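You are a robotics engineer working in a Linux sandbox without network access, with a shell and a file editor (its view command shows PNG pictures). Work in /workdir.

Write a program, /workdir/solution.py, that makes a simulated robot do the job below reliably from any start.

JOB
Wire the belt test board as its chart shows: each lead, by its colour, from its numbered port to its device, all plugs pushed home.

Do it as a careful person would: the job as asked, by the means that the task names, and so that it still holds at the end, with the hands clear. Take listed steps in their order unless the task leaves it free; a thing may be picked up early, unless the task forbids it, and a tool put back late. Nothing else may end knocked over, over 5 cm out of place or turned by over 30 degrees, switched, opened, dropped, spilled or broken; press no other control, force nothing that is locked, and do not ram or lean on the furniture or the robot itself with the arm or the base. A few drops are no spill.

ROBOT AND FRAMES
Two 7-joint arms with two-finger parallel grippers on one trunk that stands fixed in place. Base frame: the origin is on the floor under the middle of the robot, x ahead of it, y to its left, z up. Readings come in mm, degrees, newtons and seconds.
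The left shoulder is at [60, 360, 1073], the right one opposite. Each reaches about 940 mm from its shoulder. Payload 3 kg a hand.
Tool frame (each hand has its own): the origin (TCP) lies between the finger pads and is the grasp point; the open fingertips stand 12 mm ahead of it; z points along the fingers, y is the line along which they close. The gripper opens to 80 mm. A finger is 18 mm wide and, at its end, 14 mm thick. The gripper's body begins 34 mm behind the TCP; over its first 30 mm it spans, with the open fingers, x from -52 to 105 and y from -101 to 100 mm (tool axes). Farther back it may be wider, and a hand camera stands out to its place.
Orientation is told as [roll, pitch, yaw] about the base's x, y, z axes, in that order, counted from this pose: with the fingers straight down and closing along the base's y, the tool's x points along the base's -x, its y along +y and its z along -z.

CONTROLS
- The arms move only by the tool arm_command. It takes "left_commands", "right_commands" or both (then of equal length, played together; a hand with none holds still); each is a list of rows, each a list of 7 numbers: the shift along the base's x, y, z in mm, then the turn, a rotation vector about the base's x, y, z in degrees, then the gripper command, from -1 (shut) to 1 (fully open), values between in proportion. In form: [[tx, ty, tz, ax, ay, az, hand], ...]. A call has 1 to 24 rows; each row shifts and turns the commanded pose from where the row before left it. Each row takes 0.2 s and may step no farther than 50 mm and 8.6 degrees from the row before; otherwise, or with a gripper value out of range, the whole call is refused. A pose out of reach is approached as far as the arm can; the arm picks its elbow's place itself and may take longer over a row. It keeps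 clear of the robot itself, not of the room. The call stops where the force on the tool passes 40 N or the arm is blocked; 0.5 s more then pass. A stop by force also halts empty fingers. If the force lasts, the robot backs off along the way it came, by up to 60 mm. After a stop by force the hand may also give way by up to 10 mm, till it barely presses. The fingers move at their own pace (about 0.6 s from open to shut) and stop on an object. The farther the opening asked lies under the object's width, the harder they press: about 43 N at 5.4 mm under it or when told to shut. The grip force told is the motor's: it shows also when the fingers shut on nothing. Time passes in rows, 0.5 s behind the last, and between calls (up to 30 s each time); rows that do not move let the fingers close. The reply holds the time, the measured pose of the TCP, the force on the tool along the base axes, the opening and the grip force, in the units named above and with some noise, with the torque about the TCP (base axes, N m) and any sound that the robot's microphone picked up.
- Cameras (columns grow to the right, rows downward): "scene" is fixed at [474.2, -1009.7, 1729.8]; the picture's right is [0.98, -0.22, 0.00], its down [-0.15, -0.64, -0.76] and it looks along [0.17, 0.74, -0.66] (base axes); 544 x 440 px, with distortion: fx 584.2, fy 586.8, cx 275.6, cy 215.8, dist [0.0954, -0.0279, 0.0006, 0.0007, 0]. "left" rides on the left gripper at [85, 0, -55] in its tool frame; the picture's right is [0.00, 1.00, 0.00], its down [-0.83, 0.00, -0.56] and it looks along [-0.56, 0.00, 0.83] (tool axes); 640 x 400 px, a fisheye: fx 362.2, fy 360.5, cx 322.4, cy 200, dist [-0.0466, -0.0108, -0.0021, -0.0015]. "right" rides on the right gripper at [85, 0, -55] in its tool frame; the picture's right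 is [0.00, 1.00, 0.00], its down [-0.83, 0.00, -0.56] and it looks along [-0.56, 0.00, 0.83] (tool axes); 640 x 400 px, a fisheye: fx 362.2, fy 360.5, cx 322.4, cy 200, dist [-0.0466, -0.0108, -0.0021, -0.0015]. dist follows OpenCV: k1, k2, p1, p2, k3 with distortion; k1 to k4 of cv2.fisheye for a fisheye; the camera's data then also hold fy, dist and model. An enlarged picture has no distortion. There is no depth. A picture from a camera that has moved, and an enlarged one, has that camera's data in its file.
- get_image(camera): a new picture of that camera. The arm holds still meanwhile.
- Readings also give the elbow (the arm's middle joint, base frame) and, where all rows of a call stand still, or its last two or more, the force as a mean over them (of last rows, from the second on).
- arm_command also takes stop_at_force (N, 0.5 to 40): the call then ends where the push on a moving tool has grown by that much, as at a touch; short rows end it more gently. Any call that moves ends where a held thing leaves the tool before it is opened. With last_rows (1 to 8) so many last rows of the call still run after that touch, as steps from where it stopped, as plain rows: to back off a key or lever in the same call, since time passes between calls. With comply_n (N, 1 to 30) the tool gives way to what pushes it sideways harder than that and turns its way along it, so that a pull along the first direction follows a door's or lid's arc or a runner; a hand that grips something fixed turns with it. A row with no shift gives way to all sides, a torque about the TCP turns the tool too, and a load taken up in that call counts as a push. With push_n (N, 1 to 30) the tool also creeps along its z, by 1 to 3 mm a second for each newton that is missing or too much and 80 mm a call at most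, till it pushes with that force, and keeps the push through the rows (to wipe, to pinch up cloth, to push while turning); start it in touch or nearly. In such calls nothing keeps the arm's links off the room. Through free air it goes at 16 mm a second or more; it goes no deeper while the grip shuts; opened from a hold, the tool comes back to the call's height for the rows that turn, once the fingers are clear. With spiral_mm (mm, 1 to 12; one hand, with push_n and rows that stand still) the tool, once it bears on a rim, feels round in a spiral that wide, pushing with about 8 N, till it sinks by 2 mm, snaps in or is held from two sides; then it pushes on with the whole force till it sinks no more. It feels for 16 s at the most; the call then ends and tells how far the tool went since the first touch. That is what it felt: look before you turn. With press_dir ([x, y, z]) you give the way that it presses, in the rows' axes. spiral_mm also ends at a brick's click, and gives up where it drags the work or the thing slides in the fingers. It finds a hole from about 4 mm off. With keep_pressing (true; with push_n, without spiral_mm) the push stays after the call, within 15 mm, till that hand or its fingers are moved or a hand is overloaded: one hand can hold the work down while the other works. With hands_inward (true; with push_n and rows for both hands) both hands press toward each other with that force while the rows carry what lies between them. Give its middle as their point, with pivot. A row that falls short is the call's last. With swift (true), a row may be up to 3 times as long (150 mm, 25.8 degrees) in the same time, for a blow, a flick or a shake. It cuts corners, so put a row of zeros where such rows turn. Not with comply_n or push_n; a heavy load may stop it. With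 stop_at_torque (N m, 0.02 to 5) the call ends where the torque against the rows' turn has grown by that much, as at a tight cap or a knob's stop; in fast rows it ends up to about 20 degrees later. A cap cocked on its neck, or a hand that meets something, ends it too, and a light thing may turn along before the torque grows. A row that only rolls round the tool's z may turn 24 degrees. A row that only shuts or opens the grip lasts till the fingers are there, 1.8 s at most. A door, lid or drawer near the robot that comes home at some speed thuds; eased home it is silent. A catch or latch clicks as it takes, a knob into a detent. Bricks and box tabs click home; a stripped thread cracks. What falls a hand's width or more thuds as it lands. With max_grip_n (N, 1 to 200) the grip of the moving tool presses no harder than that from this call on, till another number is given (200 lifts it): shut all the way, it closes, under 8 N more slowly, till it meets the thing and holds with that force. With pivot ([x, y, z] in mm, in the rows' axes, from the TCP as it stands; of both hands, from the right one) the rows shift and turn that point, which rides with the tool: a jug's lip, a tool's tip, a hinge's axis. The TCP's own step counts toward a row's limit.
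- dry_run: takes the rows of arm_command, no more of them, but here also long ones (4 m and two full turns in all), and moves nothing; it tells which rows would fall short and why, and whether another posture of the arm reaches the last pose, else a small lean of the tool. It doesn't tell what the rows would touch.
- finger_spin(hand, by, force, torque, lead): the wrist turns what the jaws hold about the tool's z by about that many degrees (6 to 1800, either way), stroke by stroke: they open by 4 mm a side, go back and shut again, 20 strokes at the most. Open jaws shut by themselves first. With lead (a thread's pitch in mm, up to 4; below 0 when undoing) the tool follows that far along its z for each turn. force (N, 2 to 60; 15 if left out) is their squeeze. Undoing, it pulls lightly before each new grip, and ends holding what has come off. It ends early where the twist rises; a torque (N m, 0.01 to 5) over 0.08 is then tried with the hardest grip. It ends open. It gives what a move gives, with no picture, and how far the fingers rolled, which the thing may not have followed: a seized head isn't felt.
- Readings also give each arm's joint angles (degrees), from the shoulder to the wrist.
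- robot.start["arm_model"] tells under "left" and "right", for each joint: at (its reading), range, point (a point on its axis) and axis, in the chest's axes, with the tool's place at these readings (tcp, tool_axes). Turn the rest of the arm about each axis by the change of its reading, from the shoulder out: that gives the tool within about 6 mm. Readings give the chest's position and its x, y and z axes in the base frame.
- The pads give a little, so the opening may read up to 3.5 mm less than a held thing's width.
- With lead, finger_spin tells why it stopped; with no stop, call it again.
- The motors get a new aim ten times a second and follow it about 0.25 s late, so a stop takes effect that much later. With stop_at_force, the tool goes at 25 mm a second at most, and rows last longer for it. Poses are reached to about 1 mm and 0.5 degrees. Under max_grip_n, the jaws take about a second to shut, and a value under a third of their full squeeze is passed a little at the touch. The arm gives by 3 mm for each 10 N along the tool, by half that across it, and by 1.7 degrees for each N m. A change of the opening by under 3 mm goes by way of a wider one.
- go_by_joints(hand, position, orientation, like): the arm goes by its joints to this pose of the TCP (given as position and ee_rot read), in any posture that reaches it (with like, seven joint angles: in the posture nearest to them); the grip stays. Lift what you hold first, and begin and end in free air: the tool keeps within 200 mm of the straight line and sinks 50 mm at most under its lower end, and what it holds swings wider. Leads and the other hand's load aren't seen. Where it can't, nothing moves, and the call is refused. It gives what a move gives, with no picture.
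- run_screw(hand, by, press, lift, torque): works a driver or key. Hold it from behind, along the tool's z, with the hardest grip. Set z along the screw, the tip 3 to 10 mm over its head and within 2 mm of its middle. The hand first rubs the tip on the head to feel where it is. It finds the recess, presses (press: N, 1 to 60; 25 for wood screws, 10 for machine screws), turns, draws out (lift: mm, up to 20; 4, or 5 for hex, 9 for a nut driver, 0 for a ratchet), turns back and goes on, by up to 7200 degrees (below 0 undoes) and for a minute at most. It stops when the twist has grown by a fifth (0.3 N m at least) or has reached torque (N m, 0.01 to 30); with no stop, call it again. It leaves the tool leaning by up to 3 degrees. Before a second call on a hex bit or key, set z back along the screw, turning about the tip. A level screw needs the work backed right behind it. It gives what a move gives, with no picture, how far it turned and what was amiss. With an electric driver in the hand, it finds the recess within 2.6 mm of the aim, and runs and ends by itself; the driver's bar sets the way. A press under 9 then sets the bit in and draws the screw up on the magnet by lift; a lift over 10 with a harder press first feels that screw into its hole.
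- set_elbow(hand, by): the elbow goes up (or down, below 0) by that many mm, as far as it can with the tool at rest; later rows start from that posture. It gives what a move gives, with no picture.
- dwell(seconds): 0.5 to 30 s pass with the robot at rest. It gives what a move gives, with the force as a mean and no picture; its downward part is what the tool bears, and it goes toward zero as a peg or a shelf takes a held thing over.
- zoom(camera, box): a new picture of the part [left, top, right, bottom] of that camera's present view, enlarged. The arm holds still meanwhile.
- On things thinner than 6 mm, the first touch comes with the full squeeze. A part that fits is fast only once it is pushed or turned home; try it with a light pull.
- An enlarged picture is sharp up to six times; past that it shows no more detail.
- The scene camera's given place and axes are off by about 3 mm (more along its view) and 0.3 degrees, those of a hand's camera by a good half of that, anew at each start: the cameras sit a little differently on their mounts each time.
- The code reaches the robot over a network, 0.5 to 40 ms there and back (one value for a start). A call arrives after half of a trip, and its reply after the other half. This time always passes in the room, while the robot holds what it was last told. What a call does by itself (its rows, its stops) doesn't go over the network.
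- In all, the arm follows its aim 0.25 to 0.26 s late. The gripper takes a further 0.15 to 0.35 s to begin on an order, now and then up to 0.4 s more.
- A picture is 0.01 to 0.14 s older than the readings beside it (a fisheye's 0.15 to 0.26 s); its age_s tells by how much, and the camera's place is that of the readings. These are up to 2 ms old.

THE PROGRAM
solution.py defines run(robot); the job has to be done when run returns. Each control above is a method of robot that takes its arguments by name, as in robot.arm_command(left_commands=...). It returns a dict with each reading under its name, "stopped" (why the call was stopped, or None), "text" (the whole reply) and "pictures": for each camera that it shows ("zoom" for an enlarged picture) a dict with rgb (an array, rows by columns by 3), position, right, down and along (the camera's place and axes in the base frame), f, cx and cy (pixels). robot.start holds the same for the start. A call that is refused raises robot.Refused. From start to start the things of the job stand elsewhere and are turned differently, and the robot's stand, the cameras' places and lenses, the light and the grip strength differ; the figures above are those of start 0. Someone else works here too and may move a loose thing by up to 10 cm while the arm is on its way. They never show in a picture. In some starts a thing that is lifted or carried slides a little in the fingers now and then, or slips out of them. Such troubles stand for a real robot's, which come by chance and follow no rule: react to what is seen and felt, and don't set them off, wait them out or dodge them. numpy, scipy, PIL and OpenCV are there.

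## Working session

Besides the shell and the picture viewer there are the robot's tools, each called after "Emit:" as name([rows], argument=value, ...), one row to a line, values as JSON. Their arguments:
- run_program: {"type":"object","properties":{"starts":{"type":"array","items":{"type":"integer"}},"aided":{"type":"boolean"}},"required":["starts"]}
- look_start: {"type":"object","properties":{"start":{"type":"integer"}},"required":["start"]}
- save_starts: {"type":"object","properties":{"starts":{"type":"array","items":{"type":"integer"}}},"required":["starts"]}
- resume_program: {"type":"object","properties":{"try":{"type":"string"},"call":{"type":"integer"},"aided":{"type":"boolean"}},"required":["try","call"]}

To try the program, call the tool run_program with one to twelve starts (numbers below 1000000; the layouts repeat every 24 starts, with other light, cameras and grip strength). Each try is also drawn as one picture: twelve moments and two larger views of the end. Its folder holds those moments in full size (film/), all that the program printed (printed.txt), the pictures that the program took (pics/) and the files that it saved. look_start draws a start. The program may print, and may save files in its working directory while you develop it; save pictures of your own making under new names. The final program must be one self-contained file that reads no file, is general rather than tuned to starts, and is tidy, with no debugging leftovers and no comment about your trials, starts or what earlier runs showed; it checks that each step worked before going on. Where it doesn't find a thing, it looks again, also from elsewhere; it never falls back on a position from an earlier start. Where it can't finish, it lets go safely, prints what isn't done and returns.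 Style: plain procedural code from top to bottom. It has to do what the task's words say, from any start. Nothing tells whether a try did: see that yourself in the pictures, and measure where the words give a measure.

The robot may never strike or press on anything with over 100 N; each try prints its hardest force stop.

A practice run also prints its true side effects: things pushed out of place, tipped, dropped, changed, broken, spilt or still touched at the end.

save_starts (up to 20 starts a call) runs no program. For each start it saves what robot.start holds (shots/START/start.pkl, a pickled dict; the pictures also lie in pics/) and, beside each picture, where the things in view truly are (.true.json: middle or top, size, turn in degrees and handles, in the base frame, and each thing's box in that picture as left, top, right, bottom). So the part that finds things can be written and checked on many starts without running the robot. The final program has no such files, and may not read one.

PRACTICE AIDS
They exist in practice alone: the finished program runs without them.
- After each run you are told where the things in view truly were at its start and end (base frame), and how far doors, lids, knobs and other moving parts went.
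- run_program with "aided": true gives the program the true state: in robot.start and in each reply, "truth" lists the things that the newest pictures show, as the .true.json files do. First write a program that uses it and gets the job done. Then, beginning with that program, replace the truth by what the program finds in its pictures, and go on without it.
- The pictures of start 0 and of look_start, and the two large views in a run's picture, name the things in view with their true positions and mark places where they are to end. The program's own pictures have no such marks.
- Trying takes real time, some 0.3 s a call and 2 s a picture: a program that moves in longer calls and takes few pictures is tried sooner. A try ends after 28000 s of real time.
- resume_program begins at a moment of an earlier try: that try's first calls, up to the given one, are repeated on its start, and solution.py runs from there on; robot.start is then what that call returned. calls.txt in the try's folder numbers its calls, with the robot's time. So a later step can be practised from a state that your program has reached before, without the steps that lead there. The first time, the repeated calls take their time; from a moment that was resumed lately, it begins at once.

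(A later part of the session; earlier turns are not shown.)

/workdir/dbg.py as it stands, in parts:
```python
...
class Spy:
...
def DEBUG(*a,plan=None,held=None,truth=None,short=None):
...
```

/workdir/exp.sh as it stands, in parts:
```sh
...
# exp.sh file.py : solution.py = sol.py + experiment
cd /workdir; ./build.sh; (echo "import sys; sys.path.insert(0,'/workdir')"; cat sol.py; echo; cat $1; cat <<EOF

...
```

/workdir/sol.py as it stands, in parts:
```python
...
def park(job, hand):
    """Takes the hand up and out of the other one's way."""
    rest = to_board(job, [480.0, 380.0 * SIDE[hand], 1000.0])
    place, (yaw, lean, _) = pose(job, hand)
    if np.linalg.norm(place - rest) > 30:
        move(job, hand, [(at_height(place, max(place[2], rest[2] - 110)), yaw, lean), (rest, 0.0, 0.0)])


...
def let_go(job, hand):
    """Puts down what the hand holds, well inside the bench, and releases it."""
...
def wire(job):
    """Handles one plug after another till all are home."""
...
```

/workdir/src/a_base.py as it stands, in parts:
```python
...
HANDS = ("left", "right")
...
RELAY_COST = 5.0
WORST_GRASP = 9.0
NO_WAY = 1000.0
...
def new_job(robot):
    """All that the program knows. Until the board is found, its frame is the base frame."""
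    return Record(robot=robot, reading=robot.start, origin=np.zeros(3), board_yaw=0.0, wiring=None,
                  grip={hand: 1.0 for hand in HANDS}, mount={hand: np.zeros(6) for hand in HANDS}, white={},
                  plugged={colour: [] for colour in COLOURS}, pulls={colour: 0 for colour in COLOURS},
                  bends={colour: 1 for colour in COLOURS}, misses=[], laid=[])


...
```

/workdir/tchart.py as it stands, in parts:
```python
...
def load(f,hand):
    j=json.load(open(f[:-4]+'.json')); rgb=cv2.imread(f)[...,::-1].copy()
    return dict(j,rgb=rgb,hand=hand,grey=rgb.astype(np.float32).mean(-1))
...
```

```bash
cd /workdir; cat src/e_plan.py
```

```text
# ---------------------------------------------------------------- where a hand can go

def wound_yaw(job, hand, places, yaws):
    """The yaws, counted on so that the wrist is nearest to the middle of its range."""
    middle = bearing(job, hand, places)[0] + SIDE[hand] * np.mean(WRIST_RANGE)
    return middle + wrap(yaws - middle)


def within_reach(job, hand, places, yaws, lean=LEAN, roll=0.0):
    """Whether the arm can take these poses in its ordinary posture."""
    ahead, aside, up = tool_axes(0.0, lean, roll)[:, 2]
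    fingers = ahead * heading(yaws) + aside * heading(yaws + 90) + [0, 0, up]
    out = places - to_board(job, SHOULDER * [1, SIDE[hand], 1])
    wrist = out - 207 * fingers - 88 * unit(out - fingers * (out * fingers).sum(-1, keepdims=True))
    twist = SIDE[hand] * (wound_yaw(job, hand, places, yaws) - bearing(job, hand, places)[0])
    return (np.linalg.norm(wrist, axis=-1) < ARM_LENGTH) & (twist > WRIST_RANGE[0]) & (twist < WRIST_RANGE[1])


def socket_roll(job, hand, socket):
    """The roll toward its own shoulder that lets a hand reach a socket on the robot's other side."""
    across = -SIDE[hand] * (job.origin[1] + socket)
    return -SIDE[hand] * float(np.clip((across - 45) / 4.5, 0, 17))


def serves(job, hand, socket, lean=LEAN + 6):
    """Whether the hand can push a plug home in that socket."""
    place = np.array([SEATED_X - 4, socket, SOCKET_Z + 6])
    return within_reach(job, hand, place, 0.0, lean, socket_roll(job, hand, socket))


def server(job, socket):
    """The hand whose shoulder is nearer to a socket."""
    return min(HANDS, key=lambda hand: bearing(job, hand, np.array([0.0, socket, 0]))[1])


def hand_points(places, yaws, widths):
    """Points on the underside of the hand at these poses and openings."""
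    parts = [(*patch([-13, 13], np.linspace(-90, 90, 13)), 33), (*patch([-20, 0, 20], [-105, -92, 92, 105]), 45),
             (*patch([30, 52], [-14, 0, 14]), 45), (*patch([-70, -88, -105], [-22, 0, 22]), 42),
             (*patch([-9, 9], [-27, 27]), 25), (*patch([-9, 9], [-15.5, -1, 1, 15.5]), -12)]
    ahead, aside = (np.concatenate([part[k] for part in parts]).astype(float) for k in (0, 1))
    up = np.concatenate([np.full(len(part[0]), float(part[2])) for part in parts])
    aside = aside + np.sign(aside) * (up < 30) * np.reshape(widths, (-1, 1)) / 2
    cos, sin = np.cos(np.radians(LEAN)), np.sin(np.radians(LEAN))
    return spread(places, yaws, ahead * cos - up * sin, aside) + np.outer(ahead * sin + up * cos, [0, 0, 1])


def is_clear(job, places, yaws, widths=30.0):
    """Whether the hand keeps off the board, the plugs in it and the cable right behind them."""
    x, y, z = np.moveaxis(hand_points(places, yaws, widths), -1, 0)
    ys = [socket.y for socket in job.sockets]
    beyond = np.maximum(min(ys) - y, y - max(ys))
    clash = (beyond < 55) & ((x > 25) | (x > -5) & (z < BOX_HEIGHT)) | (beyond < 75) & (x > -11) & (z < 8)
    clash |= (y > HAND_ROOM[1]) | (y < -HAND_ROOM[-1])
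    behind = np.clip(-50 - x, 0, None)
    low = (behind < 40) & (z < SOCKET_Z + PLUG_RADIUS + 4 - 0.7 * behind)
    for _, socket in seated_plugs(job):
        clash |= low & (np.abs(y - socket) < PLUG_RADIUS + 6 + 0.4 * behind)
    return ~clash.any(1)


# ---------------------------------------------------------------- choosing a grasp

def plug_map(plugs):
    """Where these plugs lie, their bare ends included."""
    filled = np.zeros(MAP.shape[:2], bool)
    for plug in plugs:
        for along, radius in (((-24.0, PLUG_TIP - PIN_LENGTH), PLUG_RADIUS), ((0.0, PLUG_TIP), 4.0)):
            shape = patch(np.arange(*along, 0.5), np.arange(-radius, radius, 0.5))
            filled[cell(spread(plug.place, plug.yaw, *shape))] = True
    return filled


def clutter_map(job, masks, plugs):
    """What lies on the bench: 1 for the cable of a loose lead, 3 for plugs and for finished leads."""
    cables = np.max([mask * (1 if open_sockets(job, colour) else 3) for colour, mask in masks.items()], 0)
    return np.where(plug_map(plugs), np.float32(3), cables)


def holds(plug, errand):
    """Where to hold a plug's body or cable for an errand: places, yaws and distances back from its middle."""
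    if errand.kind == "wire":
        back = GRIP_BACK + np.array([0.0, 4, -4])
        return plug.place - back[:, None] * heading(plug.yaw), np.full(len(back), plug.yaw), back
    places, yaws, back = np.zeros((0, 3)), np.zeros(0), np.zeros(0)
    points, distance = MAP[np.isfinite(plug.distance)], plug.distance[np.isfinite(plug.distance)]
    for along in range(125, 256, 10) if errand.kind == "pull" else range(38, 129, 9):
        ring = points[np.abs(distance - along) < 1.5]
        while len(ring):
            here = np.linalg.norm(ring - ring[0], axis=1) < 7
            near = (np.linalg.norm(points - ring[here].mean(0), axis=1) < 11) & (np.abs(distance - along) < 14)
            ring = ring[~here]
            if 50 < near.sum() < 185:
                offsets = points[near] - points[near].mean(0)
                line = np.linalg.svd(offsets, full_matrices=False)[2][0]
                line *= -np.sign((offsets @ line) @ distance[near]) or 1
                for turn in (0, 180) if errand.kind == "pull" else (0,):
                    places = np.vstack([places, points[near].mean(0)])
                    yaws, back = np.append(yaws, direction(line) + turn), np.append(back, along)
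    return places, yaws, back


def grasps(job, masks, plugs, plug, errand):
    """Ways to take hold of a plug or its cable, with what they cost in risk, as a record of arrays."""
    clutter = clutter_map(job, masks, plugs)
    places, yaws, back = holds(plug, errand)
    k, skew, shift = (grid.ravel() for grid in np.meshgrid(
        np.arange(len(back)), [0, 15, -15, 30, -30, 43, -43, 57, -57], [0, 3, -3, 8, -8, 17, -17]))
    on_body = back[k] < 20
    radius = np.where(on_body, PLUG_RADIUS, CABLE_RADIUS + 0.8)
    width = 2 * (10 * np.tan(np.radians(np.abs(skew))) + radius / np.cos(np.radians(skew)) + 4 + np.abs(shift))
    fits = (width <= 80) & ~(on_body & (np.abs(skew) > 45))
    k, skew, shift, on_body, width = (a[fits] for a in (k, skew, shift, on_body, width))
    yaw = yaws[k] + skew
    place = places[k] + shift[:, None] * heading(yaw + 90) + [0, 0, GRASP_Z]

    ahead, aside = patch(np.arange(-10.0, 11, 2.5), np.arange(-1.0, 17, 2.5))
    under = sum(clutter[cell(spread(place, yaw, ahead, side * (aside + width[:, None] / 2)))].sum(1)
                for side in (1, -1))
    ahead, aside = patch(np.arange(-9.0, 10, 3), np.linspace(-0.5, 0.5, 21))
    between = cell(spread(place, yaw, ahead, aside * width[:, None]))
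    own = np.abs(ndimage.minimum_filter(plug.distance, 5)[between] - back[k, None]) < 25 + np.abs(skew[:, None]) / 2
    own |= on_body[:, None] & ndimage.maximum_filter(plug_map([plug]), 3)[between]
    own &= ~plug_map([other for other in plugs if other is not plug])[between]
    caught = (clutter[between] * ~own).sum(1) * width / 40
    cost = 0.22 * under + 0.6 * caught + (skew / 25) ** 2 + np.abs(shift) / 9
    cost += np.clip(-place[:, 0] - (BENCH_DEPTH - 15), 0, None) + NO_WAY * ~is_clear(job, place, yaw, width)
    for miss in job.misses:
        if miss.plug.colour == plug.colour:
            apart = np.linalg.norm(place - miss.place, axis=1)
            cost += 2.0 * ((np.abs(wrap(yaw - miss.yaw)) < 25) & (apart < 14))
            cost += 2.5 * ((apart < 35) & (on_body == miss.on_body))
    return Record(place=place, yaw=yaw, width=width, back=back[k], on_body=on_body, cost=cost)


def pull_facing(plugs, plug, places, yaws, side):
    """The hand's yaw at the end of a pull to that side, with the lead's plugs trailing straight behind it."""
    trailing = np.mean([other.place for other in plugs if other.colour == plug.colour], 0) - places
    return yaws + wrap(-90.0 * side - direction(trailing))


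def best_grasp(job, ways, plugs, plug, errand, hand):
    """The hand's cheapest grasp for an errand. A direct grasp takes a plug to its socket without laying it down."""
    yaw = wound_yaw(job, hand, ways.place, ways.yaw)
    direct = errand.kind == "wire" and serves(job, hand, errand.socket)
    cost = ways.cost + NO_WAY * ~within_reach(job, hand, ways.place, yaw)
    if errand.kind == "pull":
        facing = pull_facing(plugs, plug, ways.place, yaw, errand.side)
        cost += np.abs(ways.back - HALF_LEAD) / 25 + np.clip(np.abs(facing) - 95, 0, None) / 5
    elif errand.kind == "shift":
        cost += ways.back / 45
    else:
        cost += np.abs(ways.back - GRIP_BACK) / 5 + np.clip(np.abs(yaw) - 110, 0, None) / 40
    if not len(cost):
        return Record(cost=NO_WAY)
    k = cost.argmin()
    return Record(cost=cost[k], plug=plug, errand=errand, hand=hand, direct=direct, place=ways.place[k],
                  yaw=yaw[k], width=ways.width[k], back=ways.back[k], on_body=ways.on_body[k])


# ---------------------------------------------------------------- choosing where things go

def crowding(job, masks, plugs, colour, spots, yaws, blur=10):
    """The cost of laying a plug at these spots, from the other leads that lie there."""
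    clutter = clutter_map(job, {**masks, colour: 0 * masks[colour]}, [plug for plug in plugs if plug.colour != colour])
    around = spread(spots, yaws, *patch([-18.0, 4.0], [-16.0, 0, 16]))
    return 45 * cv2.GaussianBlur(clutter, (0, 0), blur)[cell(around)].mean(1)


def used_before(job, colour, spots):
    """How often a plug of that lead has been laid near these spots."""
    return sum(np.linalg.norm(spots - place, axis=1) < 35 for own, place in job.laid if own == colour)


def tow_plan(job, masks, plugs, colour, bend, hand, socket):
    """How to tow a lead to a socket so that its other plug comes to lie well: that plug's spot and the hand's top place.

    The lead folds most readily to the side to which it bends of itself."""
    span, side = patch(np.arange(220.0, 411, 10), [1, -1])
    spot = np.stack([np.full_like(span, REST_X), socket + side * span, np.full_like(span, GRASP_Z)], -1)
    top = np.stack([np.full_like(span, TOW_X), socket + side * (1.17 * span), np.full_like(span, TOW_Z)], -1)
    cost = np.clip(330 - span, 0, None) / 25 + np.abs(span - 340) / 80 + 2.0 * (side != bend)
    cost += 0.6 * crowding(job, masks, plugs, colour, spot, 60.0 * side, 22) + 2.0 * used_before(job, colour, spot)
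    cost += NO_WAY * ~(within_reach(job, hand, top, 0.0, TOW_LEAN) & (side * top[:, 1] < HAND_ROOM[1] - 110))
    k = cost.argmin()
    return Record(cost=cost[k], spot=spot[k], top=top[k])


def shift_target(job, masks, plugs, grasp):
    """Where to take a pinched cable so that its plug swings away from the lead's other half and lies free."""
    plug = grasp.plug
    turn = -plug.side * np.arange(12.0, 33, 4)
    spot = at_height(plug.place, GRASP_Z) + HALF_LEAD * (heading(plug.yaw + turn) - heading(plug.yaw))
    pivot = grasp.place - (HALF_LEAD - grasp.back) * heading(grasp.yaw)
    place = pivot + (HALF_LEAD - grasp.back) * heading(grasp.yaw + turn * (1 + grasp.back / 160))
    cost = np.abs(turn) / 16 + 0.5 * crowding(job, masks, plugs, plug.colour, spot, plug.yaw + turn)
    cost += sum(2.0 * ~is_clear(job, spot, plug.yaw + turn + skew) for skew in (-30, 0, 30))
    cost += 2.0 * used_before(job, plug.colour, spot)
    inside = np.minimum(spot[:, 0], place[:, 0]) > 50 - BENCH_DEPTH
    cost += NO_WAY * ~(inside & is_clear(job, place, grasp.yaw + turn) & within_reach(job, grasp.hand, place, grasp.yaw + turn))
    k = cost.argmin()
    return Record(cost=cost[k], spot=spot[k], place=place[k], yaw=grasp.yaw + turn[k])


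def relay_spot(job, masks, plugs, grasp, anchor):
    """Where to lay a plug so that a hand can take it to its socket: its place and yaw, or None.

    anchor is the place by which the lead's other half stays."""
    colour, socket = grasp.plug.colour, grasp.errand.socket
    x, y, yaw = (grid.ravel() for grid in np.meshgrid(
        np.arange(-208.0, -111, 12), np.arange(-432.0, 433, 16), np.arange(-105.0, 106, 15)))
    spot = np.stack([x, y, np.full_like(x, GRASP_Z)], -1)
    inward = np.array([10.0, 0, 0])
    takers = [hand for hand in HANDS if serves(job, hand, socket) and abs(socket_roll(job, hand, socket)) < 8]
    good = within_reach(job, grasp.hand, spot, yaw)
    good &= np.any([within_reach(job, hand, spot + inward, yaw - 15) & within_reach(job, hand, spot + inward, yaw + 15)
                    for hand in takers], 0)
    good[good] = is_clear(job, spot[good], yaw[good])
    if not good.any():
        return None
    spot, yaw = spot[good], yaw[good]
    cost = np.abs(spot[:, 0] + 165) / 40 + np.abs(spot[:, 1] - socket) / 300
    cost += sum(2.0 * ~is_clear(job, spot + inward, yaw + turn) for turn in (-20, 20))
    cost += crowding(job, masks, plugs, colour, spot, yaw) + 2.0 * used_before(job, colour, spot)
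    hinge = spot - HALF_LEAD * heading(yaw)
    span = np.linalg.norm((hinge - anchor)[:, :2], axis=1)
    cost += np.clip(np.abs(hinge[:, 0] + 150) - 75, 0, None) / 15
    cost += np.clip(span - 190, 0, None) / 15 + np.clip(150 - span, 0, None) / 60
    cost += np.clip(1.5 - np.abs(spot[:, 1] - anchor[1]) / 50, 0, None)
    return spot[cost.argmin()], yaw[cost.argmin()]


def pull_target(masks, plugs, grasp):
    """Where to take a pinched cable so that its lead lies straight in a free lane at the side: place and yaw."""
    plug, side = grasp.plug, grasp.errand.side
    own = np.array([other.place for other in plugs if other.colour == plug.colour])
    others = all_but(masks, plug.colour) * (side * MAP[..., 1] > grasp.errand.limit - 30)
    lane = min(PULL_LANES, key=lambda x: others[np.abs(MAP[..., 0] - x) < 45].sum() / 8 + abs(x - own[:, 0].mean()))
    length = np.linalg.norm(own - grasp.place, axis=1).max()
    out = min(grasp.errand.limit + PULL_LANES[lane] + length, HAND_ROOM[side] - 110)
    aside = np.clip(plug.place[0] - own[:, 0].mean(), -22, 22) * (grasp.back < HALF_LEAD - 25)
    return np.array([lane + aside, side * out, GRASP_Z]), pull_facing(plugs, plug, grasp.place, grasp.yaw, side)


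# ---------------------------------------------------------------- choosing what to do

def loop_limit(job, colour, side):
    """How far to that side the lead's loop claims the bench once it is plugged in."""
    return max(side * y for y in job.wiring[colour]) + 45


def pull_errand(job, colour, side):
    """The errand to pull a lead to its side, past the loops of as many others as there is room for."""
    limits = [loop_limit(job, other, side) for other in COLOURS if other != colour and open_sockets(job, other)]
    limits = [limit for limit in limits if limit + HALF_LEAD + 140 < HAND_ROOM[side]]
    return Record(kind="pull", side=side, limit=max(limits)) if limits and job.pulls[colour] < 3 else None


def leads_in_way(job, masks, colour):
    """The untouched leads on which this one's loop would come to lie, each with the errand that clears it or None."""
    y = MAP[0, :, 1]
    claimed = (y < loop_limit(job, colour, 1) - 15) & (-y < loop_limit(job, colour, -1) - 15)
    found = {}
    for other in COLOURS:
        amount = (masks[other] > 0.5).sum(0)
        if other != colour and not job.plugged[other] and amount[claimed].sum() > 60:
            middle = y @ amount / amount.sum()
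            errand = abs(middle) > 170 and pull_errand(job, other, int(np.sign(middle)))
            found[other] = errand if errand and errand.limit >= loop_limit(job, colour, errand.side) else None
    return found


def lead_cost(job, masks, plugs, colour):
    """How unwise it is to wire this lead next. A begun lead comes first; then one that lies on top and in front."""
    cost = 2.0 * sum(miss.plug.colour == colour for miss in job.misses)
    if job.plugged[colour]:
        return cost - 60
    cost += 3.0 * min(times_covered(masks[colour]), 3) - 10.0 * (colour in [own for own, _ in job.laid[-1:]])
    cost += np.mean([plug.place[0] for plug in plugs if plug.colour == colour]) / 50
    return cost + sum(4 if errand else 30 for errand in leads_in_way(job, masks, colour).values())


def cheapest(options):
    """Of grasps, each with an extra cost, the cheapest that is possible, or None."""
    options = [(grasp.cost + extra, grasp) for grasp, extra in options if grasp.cost + extra < NO_WAY]
    return min(options, key=lambda option: option[0])[1] if options else None


def pull_grasp(job, masks, plugs, colour):
    """The grasp that clears another lead out of this one's way, or None."""
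    errands = leads_in_way(job, masks, colour)
    options = []
    for plug in plugs:
        errand = errands.get(plug.colour)
        if errand:
            hand = "left" if errand.side > 0 else "right"
            options.append((best_grasp(job, grasps(job, masks, plugs, plug, errand), plugs, plug, errand, hand),
                            4 * times_covered(masks[plug.colour]) - errand.side * plug.hinge[1] / 100))
    return cheapest(options)


def wiring_grasp(job, masks, plugs, colour):
    """The grasp that best brings one of this lead's plugs toward one of its sockets, or None.

    A lead that is loose at both ends might slide off the bench, so its first plug isn't laid down on the way."""
    options = []
    for plug in (plug for plug in plugs if plug.colour == colour):
        ways = grasps(job, masks, plugs, plug, Record(kind="wire"))
        for socket, hand in product(open_sockets(job, colour), HANDS):
            grasp = best_grasp(job, ways, plugs, plug, Record(kind="wire", socket=socket), hand)
            extra = abs(socket_roll(job, hand, socket)) / 6 if grasp.direct else RELAY_COST
            if job.plugged[colour]:
                options.append((grasp, extra))
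            elif grasp.direct and grasp.cost < NO_WAY:
                options.append((grasp, extra + tow_plan(job, masks, plugs, colour, plug.side, hand, socket).cost))
    return cheapest([(grasp, extra) for grasp, extra in options if grasp.cost < WORST_GRASP] or options)


def shift_grasp(job, masks, plugs, colour):
    """The pinch of this lead's cable that best frees one of its plugs, or None."""
    errand = Record(kind="shift")
    options = []
    for plug in (plug for plug in plugs if plug.colour == colour):
        ways = grasps(job, masks, plugs, plug, errand)
        for grasp in (best_grasp(job, ways, plugs, plug, errand, hand) for hand in HANDS):
            if grasp.cost < NO_WAY:
                options.append((grasp, shift_target(job, masks, plugs, grasp).cost))
    return cheapest(options)


def next_step(job, masks, plugs):
    """The lead to work on now and the grasp to make. Without a grasp, the begun lead has to be laid anew."""
    colours = [colour for colour in COLOURS
               if len(job.plugged[colour]) == 1 or any(plug.colour == colour for plug in plugs)]
    DEBUG("leads", {c[0]: round(float(lead_cost(job, masks, plugs, c)), 1) for c in colours})
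    for colour in sorted(colours, key=lambda colour: lead_cost(job, masks, plugs, colour)):
        grasp = wiring_grasp(job, masks, plugs, colour)
        good = grasp is not None and grasp.cost < WORST_GRASP
        if job.plugged[colour]:
            return colour, grasp if good else None
        if not good:
            grasp = cheapest([(grasp, 0) for grasp in (grasp, shift_grasp(job, masks, plugs, colour)) if grasp])
        grasp = pull_grasp(job, masks, plugs, colour) or grasp
        if grasp:
            return grasp.plug.colour, grasp
    return None, None
```

```bash
cd /workdir; cat src/f_handle.py src/g_run.py; cat dbg.py
```

```text
# ---------------------------------------------------------------- handling

def travel(job, hand, place, yaw, lean=LEAN, rest=0):
    """Takes the empty hand to a pose over the bench, rising first where it is low. Returns whether it got there."""
    now, angles = pose(job, hand)
    waypoints = [(at_height(now, LOOK_Z), *angles)] if now[2] < LOOK_Z - 5 else []
    return move(job, hand, waypoints + [(place, yaw, lean)], rest=rest)


def grip_width(job, hand, width):
    """Sets the opening that the next rows ask for."""
    job.grip[hand] = float(np.clip(width / 40.0 - 1.0, -1.0, 1.0))


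def set_gap(job, hand, width):
    grip_width(job, hand, width)
    play(job, hand, [np.zeros(6)])


def holds_plug(job, hand):
    return 11.5 < gap(job, hand) < 16


def look_closer(job, masks, plugs, grasp):
    """Plans the grasp anew from right above it. None if things are no longer as they were seen."""
    hand, plug = grasp.hand, grasp.plug
    grip_width(job, hand, grasp.width)
    if not travel(job, hand, at_height(grasp.place, LOOK_Z), grasp.yaw, rest=2):
        return None
    offset = (MAP - grasp.place) @ turn_z(grasp.yaw)
    paint(job, masks, hand, look(job, hand), (np.abs(offset[..., 0] - 10) < 80) & (np.abs(offset[..., 1]) < 110))
    plugs[:] = [p for p in plugs if p.colour != plug.colour] + loose_plugs(job, masks, plug.colour)
    same = [p for p in plugs if p.colour == plug.colour and np.linalg.norm(p.place - plug.place) < 40]
    if not same:
        return None
    plug = min(same, key=lambda p: np.linalg.norm(p.place - plug.place))
    ways = grasps(job, masks, plugs, plug, grasp.errand)
    ways.cost += NO_WAY * (np.linalg.norm(ways.place - grasp.place, axis=1) > 45)
    closer = best_grasp(job, ways, plugs, plug, grasp.errand, hand)
    return closer if closer.cost < grasp.cost + 6 else None


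def lower(job, hand, height):
    """Lowers the hand, slowly at the end, till it touches or is a little under that height. Returns what is left."""
    drop = pose(job, hand)[0][2] - height - 3.0
    count = int(max(1, np.ceil(drop / 3.0)))
    play(job, hand, [[0, 0, -drop / count, 0, 0, 0]] * count + [[0, 0, -1.0, 0, 0, 0]] * 6, stop_at_force=4.0)
    return pose(job, hand)[0][2] - height


def take(job, grasp):
    """Goes down on the grasp and shuts the fingers. Returns whether they hold what was meant."""
    hand = grasp.hand
    over = grasp.place + [0, 0, 20]
    grip_width(job, hand, grasp.width)
    if not (move(job, hand, [(at_height(over, LOOK_Z), grasp.yaw, LEAN)])
            and move(job, hand, [(over, grasp.yaw, LEAN)], step=25.0)
            and trim(job, hand, over, grasp.yaw, LEAN, within=0.8)):
        return False
    short = lower(job, hand, GRASP_Z)
    DEBUG("lowered", round(short, 1), force(job, hand).round(1))
    if short > (7.0 if grasp.on_body else 3.5):
        return False
    play(job, hand, [[0, 0, 0.4 + 0.25 * max(force(job, hand)[2], 0), 0, 0, 0]])
    set_gap(job, hand, 0)
    DEBUG("shut", gap(job, hand), job.reading[hand + "_grip_force"], pose(job, hand)[0].round(1))
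    return holds_plug(job, hand) if grasp.on_body else 0.8 < gap(job, hand) < 6


def take_seated(job, hand, socket, short=0.0):
    """Takes hold of a plug that stands in its socket, so far short of home. Returns whether the hand holds it."""
    place = np.array([SEATED_X - GRIP_BACK + 3 - short, socket, SOCKET_Z + GRASP_Z - PLUG_RADIUS])
    park(job, OTHER[hand])
    grip_width(job, hand, 2 * PLUG_RADIUS + 11)
    if not (travel(job, hand, at_height(place, LOOK_Z), 0.0, rest=3)
            and move(job, hand, [(place + [0, 0, 22], 0.0, LEAN)], step=20.0)
            and trim(job, hand, place + [0, 0, 22], 0.0, LEAN)
            and move(job, hand, [(place, 0.0, LEAN)], step=3.0, stop_at_force=4.0)):
        return False
    set_gap(job, hand, 0)
    return holds_plug(job, hand)


def haul(job, hand, waypoints, step=25.0, rest=0):
    """Takes what the hand holds through waypoints. Returns whether it came along freely."""
    held = gap(job, hand)
    arrived = move(job, hand, waypoints, step=step, rest=rest)
    DEBUG("carry", arrived, job.reading["stopped"], gap(job, hand), force(job, hand).round(1))
    return arrived and gap(job, hand) > max(0.5 * held, 0.8) and np.linalg.norm(force(job, hand)) < 8


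def carry(job, hand, place, yaw, roll=0.0):
    """Lifts the held plug and takes it along the board to a pose. It turns late, so that the lead trails."""
    now, (now_yaw, _, now_roll) = pose(job, hand)
    run = place[1] - now[1]
    late = yaw + np.sign(run) * np.clip(np.sign(run) * (now_yaw - yaw), 0, 70)
    first = np.array([np.clip(now[0], -180, -140), now[1] + np.clip(run / 3, -60, 60), place[2]])
    last = np.array([min(place[0], -110 - 2 * abs(roll)), place[1] - np.clip(run / 3, -50, 50), place[2]])
    return (haul(job, hand, [(at_height(now, max(now[2], 60)), now_yaw, LEAN, now_roll),
                             (first, (3 * now_yaw + late) / 4, LEAN)])
            and haul(job, hand, [(last, late, LEAN), (place, yaw, LEAN, roll)]))


def ready_pose(job, hand, socket):
    """Where and how the hand waits with a plug for that socket."""
    return np.array([-68.0, socket, CARRY_Z]), 0.0, LEAN, socket_roll(job, hand, socket)


def tow(job, hand, colour, plan, socket, overhanging=False):
    """Lifts a lead by the held plug till its far plug just touches the bench, and lays it down toward a socket.

    A lead that hangs over the bench's edge is lifted outside of it, so that its plug doesn't catch there."""
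    now, (yaw, _, _) = pose(job, hand)
    job.laid.append((colour, plan.spot))
    DEBUG("tow", plan.spot[1], round(plan.cost, 1), overhanging)
    if overhanging:
        rise = [(np.array([-BENCH_DEPTH, now[1], z]), 0.0, lean) for z, lean in ((150, LEAN), (TOW_Z + 45, TOW_LEAN))]
    else:
        ways = [at_height(now - back * heading(yaw), HALF_LEAD) for back in (90, 45, 0)]
        ways = [np.array([np.clip(way[0], -170, -110), *way[1:]]) for way in ways]
        way = next((way for way in ways if within_reach(job, hand, way, 0.6 * yaw, 2 * LEAN)), ways[-1])
        rise = [(at_height(now, max(now[2], 60)), yaw, LEAN), (way, 0.6 * yaw, 2 * LEAN)]
    run = plan.top[1] - socket
    fall = [(np.array([TOW_X + 15, socket + 0.89 * run, TOW_Z - 40]), 0.0, TOW_LEAN),
            (np.array([TOW_X + 15, socket + 0.23 * run, TOW_Z - 12 - 0.6 * abs(run)]), 0.0, (TOW_LEAN + LEAN) / 2),
            ready_pose(job, hand, socket)]
    return (haul(job, hand, rise, step=20.0) and haul(job, hand, [(plan.top, 0.0, TOW_LEAN)], step=16.0, rest=4)
            and haul(job, hand, fall, step=20.0))


def release(job, hand):
    """Opens the fingers and rises."""
    if job.grip[hand] < -0.95:
        set_gap(job, hand, max(gap(job, hand) + 12, 26))
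    place, angles = pose(job, hand)
    if place[2] < LOOK_Z:
        off = place + tool_axes(angles[0], 0.0, angles[2]) @ [0, 0, -15.0]
        back = np.array([-3.0 * abs(angles[2]), 0, 0])
        move(job, hand, [(off, *angles), (at_height(off, LOOK_Z), *angles), (at_height(off + back, LOOK_Z), *angles[:2])],
             step=25.0)


def let_go(job, hand):
    """Puts down what the hand holds, well inside the bench, and releases it."""
    place, (yaw, _, _) = pose(job, hand)
    if job.grip[hand] < -0.95 and gap(job, hand) > 0.8 and place[2] > 30:
        spot = np.array([np.clip(place[0], -215, -135 if place[2] > 45 else -40), place[1], place[2]])
        move(job, hand, [(spot, yaw, LEAN), (at_height(spot, min(place[2], 38)), yaw, LEAN)], step=20.0)
        lower(job, hand, GRASP_Z + 4)
    release(job, hand)


def pull_aside(job, masks, plugs, grasp):
    """Drags the lead by the held cable into a lane at the side of the bench, first away from its front edge."""
    hand = grasp.hand
    place, yaw = pull_target(masks, plugs, grasp)
    job.pulls[grasp.plug.colour] += 1
    now = pose(job, hand)[0]
    inward = np.clip(-150 - now[0], 0, None)
    height = 38 + 0.6 * inward
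    haul(job, hand, [(at_height(now, height), grasp.yaw, LEAN), (at_height(now, height) + [inward, 0, 0], grasp.yaw, LEAN),
                     (at_height(place, 38), yaw, LEAN)], step=18.0)
    let_go(job, hand)


def shift(job, masks, plugs, grasp):
    """Swings the half of a lead whose cable the hand holds aside, flat over the bench."""
    target = shift_target(job, masks, plugs, grasp)
    DEBUG("shift", target.spot.round(), target.place.round(), round(target.cost, 1))
    job.laid.append((grasp.plug.colour, target.spot))
    if target.cost < NO_WAY:
        lift = [0, 0, 16]
        haul(job, grasp.hand, [(grasp.place + lift, grasp.yaw, LEAN), (target.place + lift, target.yaw, LEAN)], step=10.0)
    else:
        job.misses.append(grasp)
    let_go(job, grasp.hand)


def relay(job, masks, plugs, grasp):
    """Lays the held plug where a hand can take it to its socket."""
    hand, colour = grasp.hand, grasp.plug.colour
    anchor = np.array([-50.0, job.plugged[colour][0], 0.0]) if job.plugged[colour] else job.laid[-1][1]
    target = relay_spot(job, masks, plugs, grasp, anchor)
    DEBUG("spot", target and (target[0].round(), target[1]))
    if target:
        spot, yaw = target
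        if carry(job, hand, at_height(spot, CARRY_Z), yaw):
            haul(job, hand, [(spot + [0, 0, 20], yaw, LEAN)], step=18.0)
        job.laid.append((colour, spot))
    else:
        job.misses.append(grasp)
    let_go(job, hand)


def push(job, hand, spiral):
    """Pushes toward the board, feeling round for the hole. Returns whether a plug was heard to snap in."""
    play(job, hand, [np.zeros(6)] * 3, push_n=PUSH_FORCE, press_dir=turn_z(job.board_yaw)[:, 0].tolist(), spiral_mm=spiral)
    return "snap" in job.reading["text"] or "click" in job.reading["text"]


def push_home(job, hand, mouth, lean, roll):
    """Pushes the held plug into a socket; with the hand at mouth, its tip is at the hole. Returns whether it is home."""
    before = mouth - [5.0, 0, 0]
    way = [(place, 0.0, lean, roll) for place in (at_height(before - [4.0, 0, 0], CARRY_Z - 8), before)]
    if not (move(job, hand, way, step=12.0) and trim(job, hand, *way[-1])):
        return False
    snapped = push(job, hand, 4.0)
    DEBUG("push", (pose(job, hand)[0] - mouth).round(1), force(job, hand).round(1), job.reading["stopped"], snapped)
    return snapped and (pose(job, hand)[0] - mouth)[0] > PIN_LENGTH - 3


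def plug_in(job, hand, colour, socket):
    """Pushes the plug that the hand holds before a socket home and lets go. Returns whether it is home."""
    leans = np.array([lean for lean in LEAN + np.arange(-13.0, 15) if serves(job, hand, socket, lean)])
    ready = ready_pose(job, hand, socket)
    roll = ready[-1]
    for _ in range(3):
        held = move(job, hand, [ready], step=20.0, rest=SETTLE) and held_plug(job, hand, colour)
        if not held:
            break
        place, angles = pose(job, hand)
        middle, axis = held
        level = angles[1] + np.degrees(np.arcsin(axis @ tool_axes(0.0, 0.0, roll)[:, 2]))
        lean = leans[np.abs(leans - level).argmin()]
        reach = tool_axes(0.0, lean, roll) @ tool_axes(*angles).T @ (middle + PLUG_TIP * axis - place)
        if abs(lean - level) > 8 or reach[0] < PIN_LENGTH + 11:
            break
        if push_home(job, hand, np.array([0.0, socket, SOCKET_Z]) - reach, lean, roll):
            job.plugged[colour].append(socket)
            release(job, hand)
            return True
        place, angles = pose(job, hand)
        drawn = np.array([-reach[0] - 8, place[1], place[2]])
        move(job, hand, [(drawn, *angles), (at_height(drawn, CARRY_Z - 8), *angles)], step=5.0)
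    return False


def push_again(job, socket, short):
    """Takes a plug that stands short of home in its socket and pushes it in."""
    hand = server(job, socket)
    if take_seated(job, hand, socket, short):
        push(job, hand, 1.0)
        DEBUG("again", pose(job, hand)[0].round(1), force(job, hand).round(1), job.reading["stopped"])
    release(job, hand)


def lay_anew(job, masks, plugs, colour):
    """Draws a begun lead's plug out again, tows the lead so that its other plug lies better, and plugs it back in."""
    socket = job.plugged[colour][0]
    hand = server(job, socket)
    plan = tow_plan(job, masks, plugs, colour, job.bends[colour], hand, socket)
    overhanging = masks[colour][:3].max() > 0.5 and not any(plug.colour == colour for plug in plugs)
    job.misses = [miss for miss in job.misses if miss.plug.colour != colour]
    if not take_seated(job, hand, socket):
        release(job, hand)
        return
    job.plugged[colour].clear()
    drawn = pose(job, hand)[0] - [PIN_LENGTH + 25, 0, 0]
    if not (haul(job, hand, [(drawn, 0.0, LEAN)], step=4.0) and tow(job, hand, colour, plan, socket, overhanging)
            and plug_in(job, hand, colour, socket)):
        let_go(job, hand)


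# ---------------------------------------------------------------- the job

def bring(job, masks, plugs, grasp):
    """Takes the held plug before its socket. Returns whether it got there."""
    hand, plug, socket = grasp.hand, grasp.plug, grasp.errand.socket
    if job.plugged[plug.colour]:
        place, yaw, _, roll = ready_pose(job, hand, socket)
        return carry(job, hand, place, yaw, roll)
    job.bends[plug.colour] = plug.side
    return tow(job, hand, plug.colour, tow_plan(job, masks, plugs, plug.colour, plug.side, hand, socket), socket)


def handle(job, masks, plugs, planned):
    """Makes a planned grasp and does its errand."""
    hand, errand = planned.hand, planned.errand
    park(job, OTHER[hand])
    grasp = look_closer(job, masks, plugs, planned)
    DEBUG("closer", plan=(job, masks, plugs, grasp))
    if grasp is None or not take(job, grasp):
        job.misses.append(grasp or planned)
        release(job, hand)
    elif errand.kind == "pull":
        pull_aside(job, masks, plugs, grasp)
    elif errand.kind == "shift":
        shift(job, masks, plugs, grasp)
    elif not (grasp.direct and bring(job, masks, plugs, grasp) and plug_in(job, hand, grasp.plug.colour, errand.socket)):
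        if gap(job, hand) > 0.8:
            relay(job, masks, plugs, grasp)
        else:
            release(job, hand)


def all_home(job):
    """Looks closely at each plug and pushes in any that stands out. Returns whether all were home."""
    home = True
    for colour, socket in seated_plugs(job):
        short = short_of_home(job, colour, socket)
        if short is None:
            job.plugged[colour].remove(socket)
        elif short > HOME_WITHIN:
            push_again(job, socket, short)
        home &= short is not None and short <= HOME_WITHIN
    return home


def wire(job):
    """Handles one plug after another till all are home."""
    hand, looks = "right", 0
    for _ in range(MOST_TURNS):
        if not any(open_sockets(job, colour) for colour in COLOURS):
            if all_home(job):
                return
            continue
        masks = survey(job, hand, SURVEY_SHIFTS[looks])
        plugs = [plug for colour in COLOURS for plug in loose_plugs(job, masks, colour)]
        colour, grasp = next_step(job, masks, plugs)
        DEBUG("plan", plan=(job, masks, plugs, grasp))
        if grasp:
            hand, looks = grasp.hand, 0
            handle(job, masks, plugs, grasp)
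        elif colour and looks:
            looks = 0
            DEBUG("anew", colour)
            lay_anew(job, masks, plugs, colour)
        elif looks + 1 < len(SURVEY_SHIFTS):
            looks += 1
        else:
            raise GiveUp("no loose plug could be found and reached")
    raise GiveUp("not all plugs could be brought home")


def run(robot):
    job = new_job(robot)
    try:
        park(job, "right")
        locate_board(job)
        study_board(job)
        wire(job)
        print("All leads are wired as the chart shows, and all plugs were seen to be home.")
    except (GiveUp, robot.Refused) as trouble:
        print("Stopped:", trouble)
        for colour in COLOURS:
            if len(job.plugged[colour]) < 2:
                print(f"Not done: {2 - len(job.plugged[colour])} of the {colour} lead's plugs.")
    for hand in HANDS:
        let_go(job, hand)
        park(job, hand)
    DEBUG("end", job.reading["t"])
"""Development only: logging and plan pictures."""
import numpy as np, cv2, pickle, time, sys
N=[0]; T0=time.time(); TRUTH={}; K=[0]; SEAT=[]
COL={'orange':(0,120,255),'yellow':(0,255,255),'green':(0,220,0),'blue':(255,110,0),'purple':(255,0,190)}
class Spy:
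    def __init__(s,r): s._r=r; s.start=r.start; s.Refused=r.Refused; s.n=0
    def __getattr__(s,name):
        f=getattr(s._r,name)
        def g(**kw):
            out=f(**kw); s.n+=1
            if out.get('stopped') and 'stop_at_force' not in kw and 'push_n' not in kw:
                h='left' if 'left_commands' in kw else 'right'
                DEBUG('STOP n%d'%s.n,out['stopped'][8:110],out[h+'_position'],out[h+'_ee_rot'])
            if name in('get_image','zoom') and out.get('truth'):
                t=out['truth']; t=t.get('things',t) if isinstance(t,dict) else t
                if isinstance(t,dict): t=[x for v in t.values() for x in (v.get('things',[]) if isinstance(v,dict) else v)]
                for x in t:
                    if 'plug' in x['name'] and x['centre'][2]>780 and x['centre'][0]>755: TRUTH[(x['name'].split()[0],round(x['centre'][1]/20))]=(N[0],x['centre'],x['tilt'])
            return out
        return g
def px(p): return (int(round((600-p[1]))),int(round((30-p[0]))))
def draw(job,masks,plugs,g,spot=None):
    import sol as S
    im=np.zeros((300,1200,3),np.float32)
    for c,m in masks.items(): im[31:31+m.shape[0]]+=m[::-1,::-1,None]*np.array(COL[c])*(.8 if len(job.plugged[c])<2 else .45)
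    im=im.clip(0,255).astype(np.uint8)
    cv2.line(im,(0,30),(1200,30),(90,90,90)); cv2.line(im,(0,287),(1200,287),(60,60,60))
    for s in job.sockets: cv2.circle(im,px((0,s.y)),4,(150,150,150))
    for c,ys in job.plugged.items():
        for y in ys: cv2.rectangle(im,px((0,y+7)),px((-36,y-7)),COL[c],2)
    for p in plugs:
        cv2.line(im,px(p.place),px(p.place+25*S.heading(p.yaw)),(255,255,255),2)
        cv2.putText(im,'%d%s'%(p.score*100,'L' if p.side>0 else 'R'),px(p.place+[8,-8,0]),0,.33,(200,200,200))
    t='none'
    if g is not None:
        for sd in (1,-1):
            q=S.spread(g.place,g.yaw,np.array([-9,9,9,-9.]),sd*(g.width/2+np.array([0,0,15.5,15.5])))
            cv2.polylines(im,[np.array([px(a) for a in q])],True,(0,0,255),1)
        q=S.spread(g.place,g.yaw,np.array([-13,13,13,-13.]),np.array([-105,-105,105,105.]))
        cv2.polylines(im,[np.array([px(a) for a in q])],True,(0,0,130),1)
        e=g.errand
        t='%s %s>%s %s c%.1f yaw %d s%d w%d b%d at %d,%d'%(g.hand[0].upper(),g.plug.colour,e.kind if e.kind!='wire' else round(e.socket),'direct' if g.direct else 'relay' if e.kind=='wire' else '-',g.cost,g.yaw,g.plug.side,g.width,g.back,g.place[0],g.place[1])
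    if spot:
        cv2.arrowedLine(im,px(spot[0]-30*S.heading(spot[1])),px(spot[0]+25*S.heading(spot[1])),(255,255,0),1); t+=' spot %d,%d,%d'%(spot[0][0],spot[0][1],spot[1])
    cv2.putText(im,'%d %s'%(N[0],t),(85,16),0,.6,(255,255,255))
    return im,t
def DEBUG(*a,plan=None,held=None,truth=None,short=None):
    a=list(a)
    if short:
        if short['stopped']: return
        a+=[short['t'],short['left_position'],short['right_position']]+[l for l in short['text'].split('\n') if not l.startswith(('left_','right_','chest','right joints','left joints','t:'))]
    if truth:
        job,c,y=truth; yy=job.origin[1]+y
        hit=[v for (cc,_),v in TRUTH.items() if cc==c and abs(v[1][1]-yy)<12]
        hit=max(hit,key=lambda v:v[0]) if hit else None
        if a[0]=='seated':
            if a[3]>.8 and (not hit or hit[1][0]==770 and hit[0]==N[0]): return
        a+=['true',hit]
    if plan:
        job,masks,plugs,g=plan
        if a[0]=='plan': N[0]+=1
        im,t=draw(job,masks,plugs,g); cv2.imwrite('%s%02d.png'%(a[0],N[0]),im)
        pickle.dump(({k:v for k,v in vars(job).items() if k not in('robot',)}|{'reading':{k:v for k,v in job.reading.items() if k!='pictures'}},{c:(m*255).astype(np.uint8) for c,m in masks.items()}),open('%s%02d.pkl'%(a[0],N[0]),'wb'))
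        a+=[N[0],'t=%.0f'%job.reading['t'],'real %.0f'%(time.time()-T0),'n%d'%getattr(job.robot,'n',0),t]
    if held:
        pic,pixels,depth=held; im=pic.rgb[...,::-1].copy(); K[0]+=1
        for p in pixels[np.abs(depth)<.25]: cv2.circle(im,(int(p[0]),int(p[1])),1,(255,255,255),-1)
        cv2.imwrite('fit%02d_%02d.png'%(N[0],K[0]),im[::-1,::-1][:,100:540])
    with open('log.txt','a') as f: print(*a,file=f)
    if a[0]=='end': print(*a,'turns',N[0])
```

```bash
cd /workdir; cat > mk.sh <<'XEOF'
#!/bin/bash
# mk.sh [resume.pkl [step]]
cd /workdir; ./build.sh; (echo "import sys; sys.path.insert(0,'/workdir')"; cat sol.py; cat <<EOF


import dbg, pickle, traceback
_run = run
RESUME = "$1"
MOST_TURNS = ${TURNS:-28}
def run(robot):
    try:
        return run2(robot)
    except Exception as e:
        DEBUG("CRASH", traceback.format_exc())
        print("CRASH", repr(e)[:100])
def run2(robot):
    robot = dbg.Spy(robot)
    if not RESUME:
        return _run(robot)
    job = new_job(robot)
    state = pickle.load(open('/workdir/' + RESUME, 'rb'))[0]
    state.pop('reading', None)
    vars(job).update(state)
    ${2:-pass}
    try:
        wire(job)
    except GiveUp as e:
        print(e)
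    for hand in HANDS:
        let_go(job, hand); park(job, hand)
    DEBUG("end", job.reading["t"])
EOF
) > solution.py
XEOF
python3 - <<'E'
import re
p='/workdir/src/e_plan.py'; s=open(p).read()
s=s.replace("""        good = grasp is not None and grasp.cost < WORST_GRASP
        if job.plugged[colour]:
            return colour, grasp if good else None
        if not good:
""","""        if job.plugged[colour]:
            return colour, grasp if grasp and grasp.cost < WORST_GRASP else None
        if grasp is None or grasp.cost > FAIR_GRASP:
""")
open(p,'w').write(s)
p='/workdir/src/a_base.py'; s=open(p).read()
s=s.replace("WORST_GRASP = 9.0","FAIR_GRASP = 6.0\nWORST_GRASP = 9.0")
open(p,'w').write(s)
E
./mk.sh; python3 -c "import ast;ast.parse(open('solution.py').read())"
```

```text
(no output)
```

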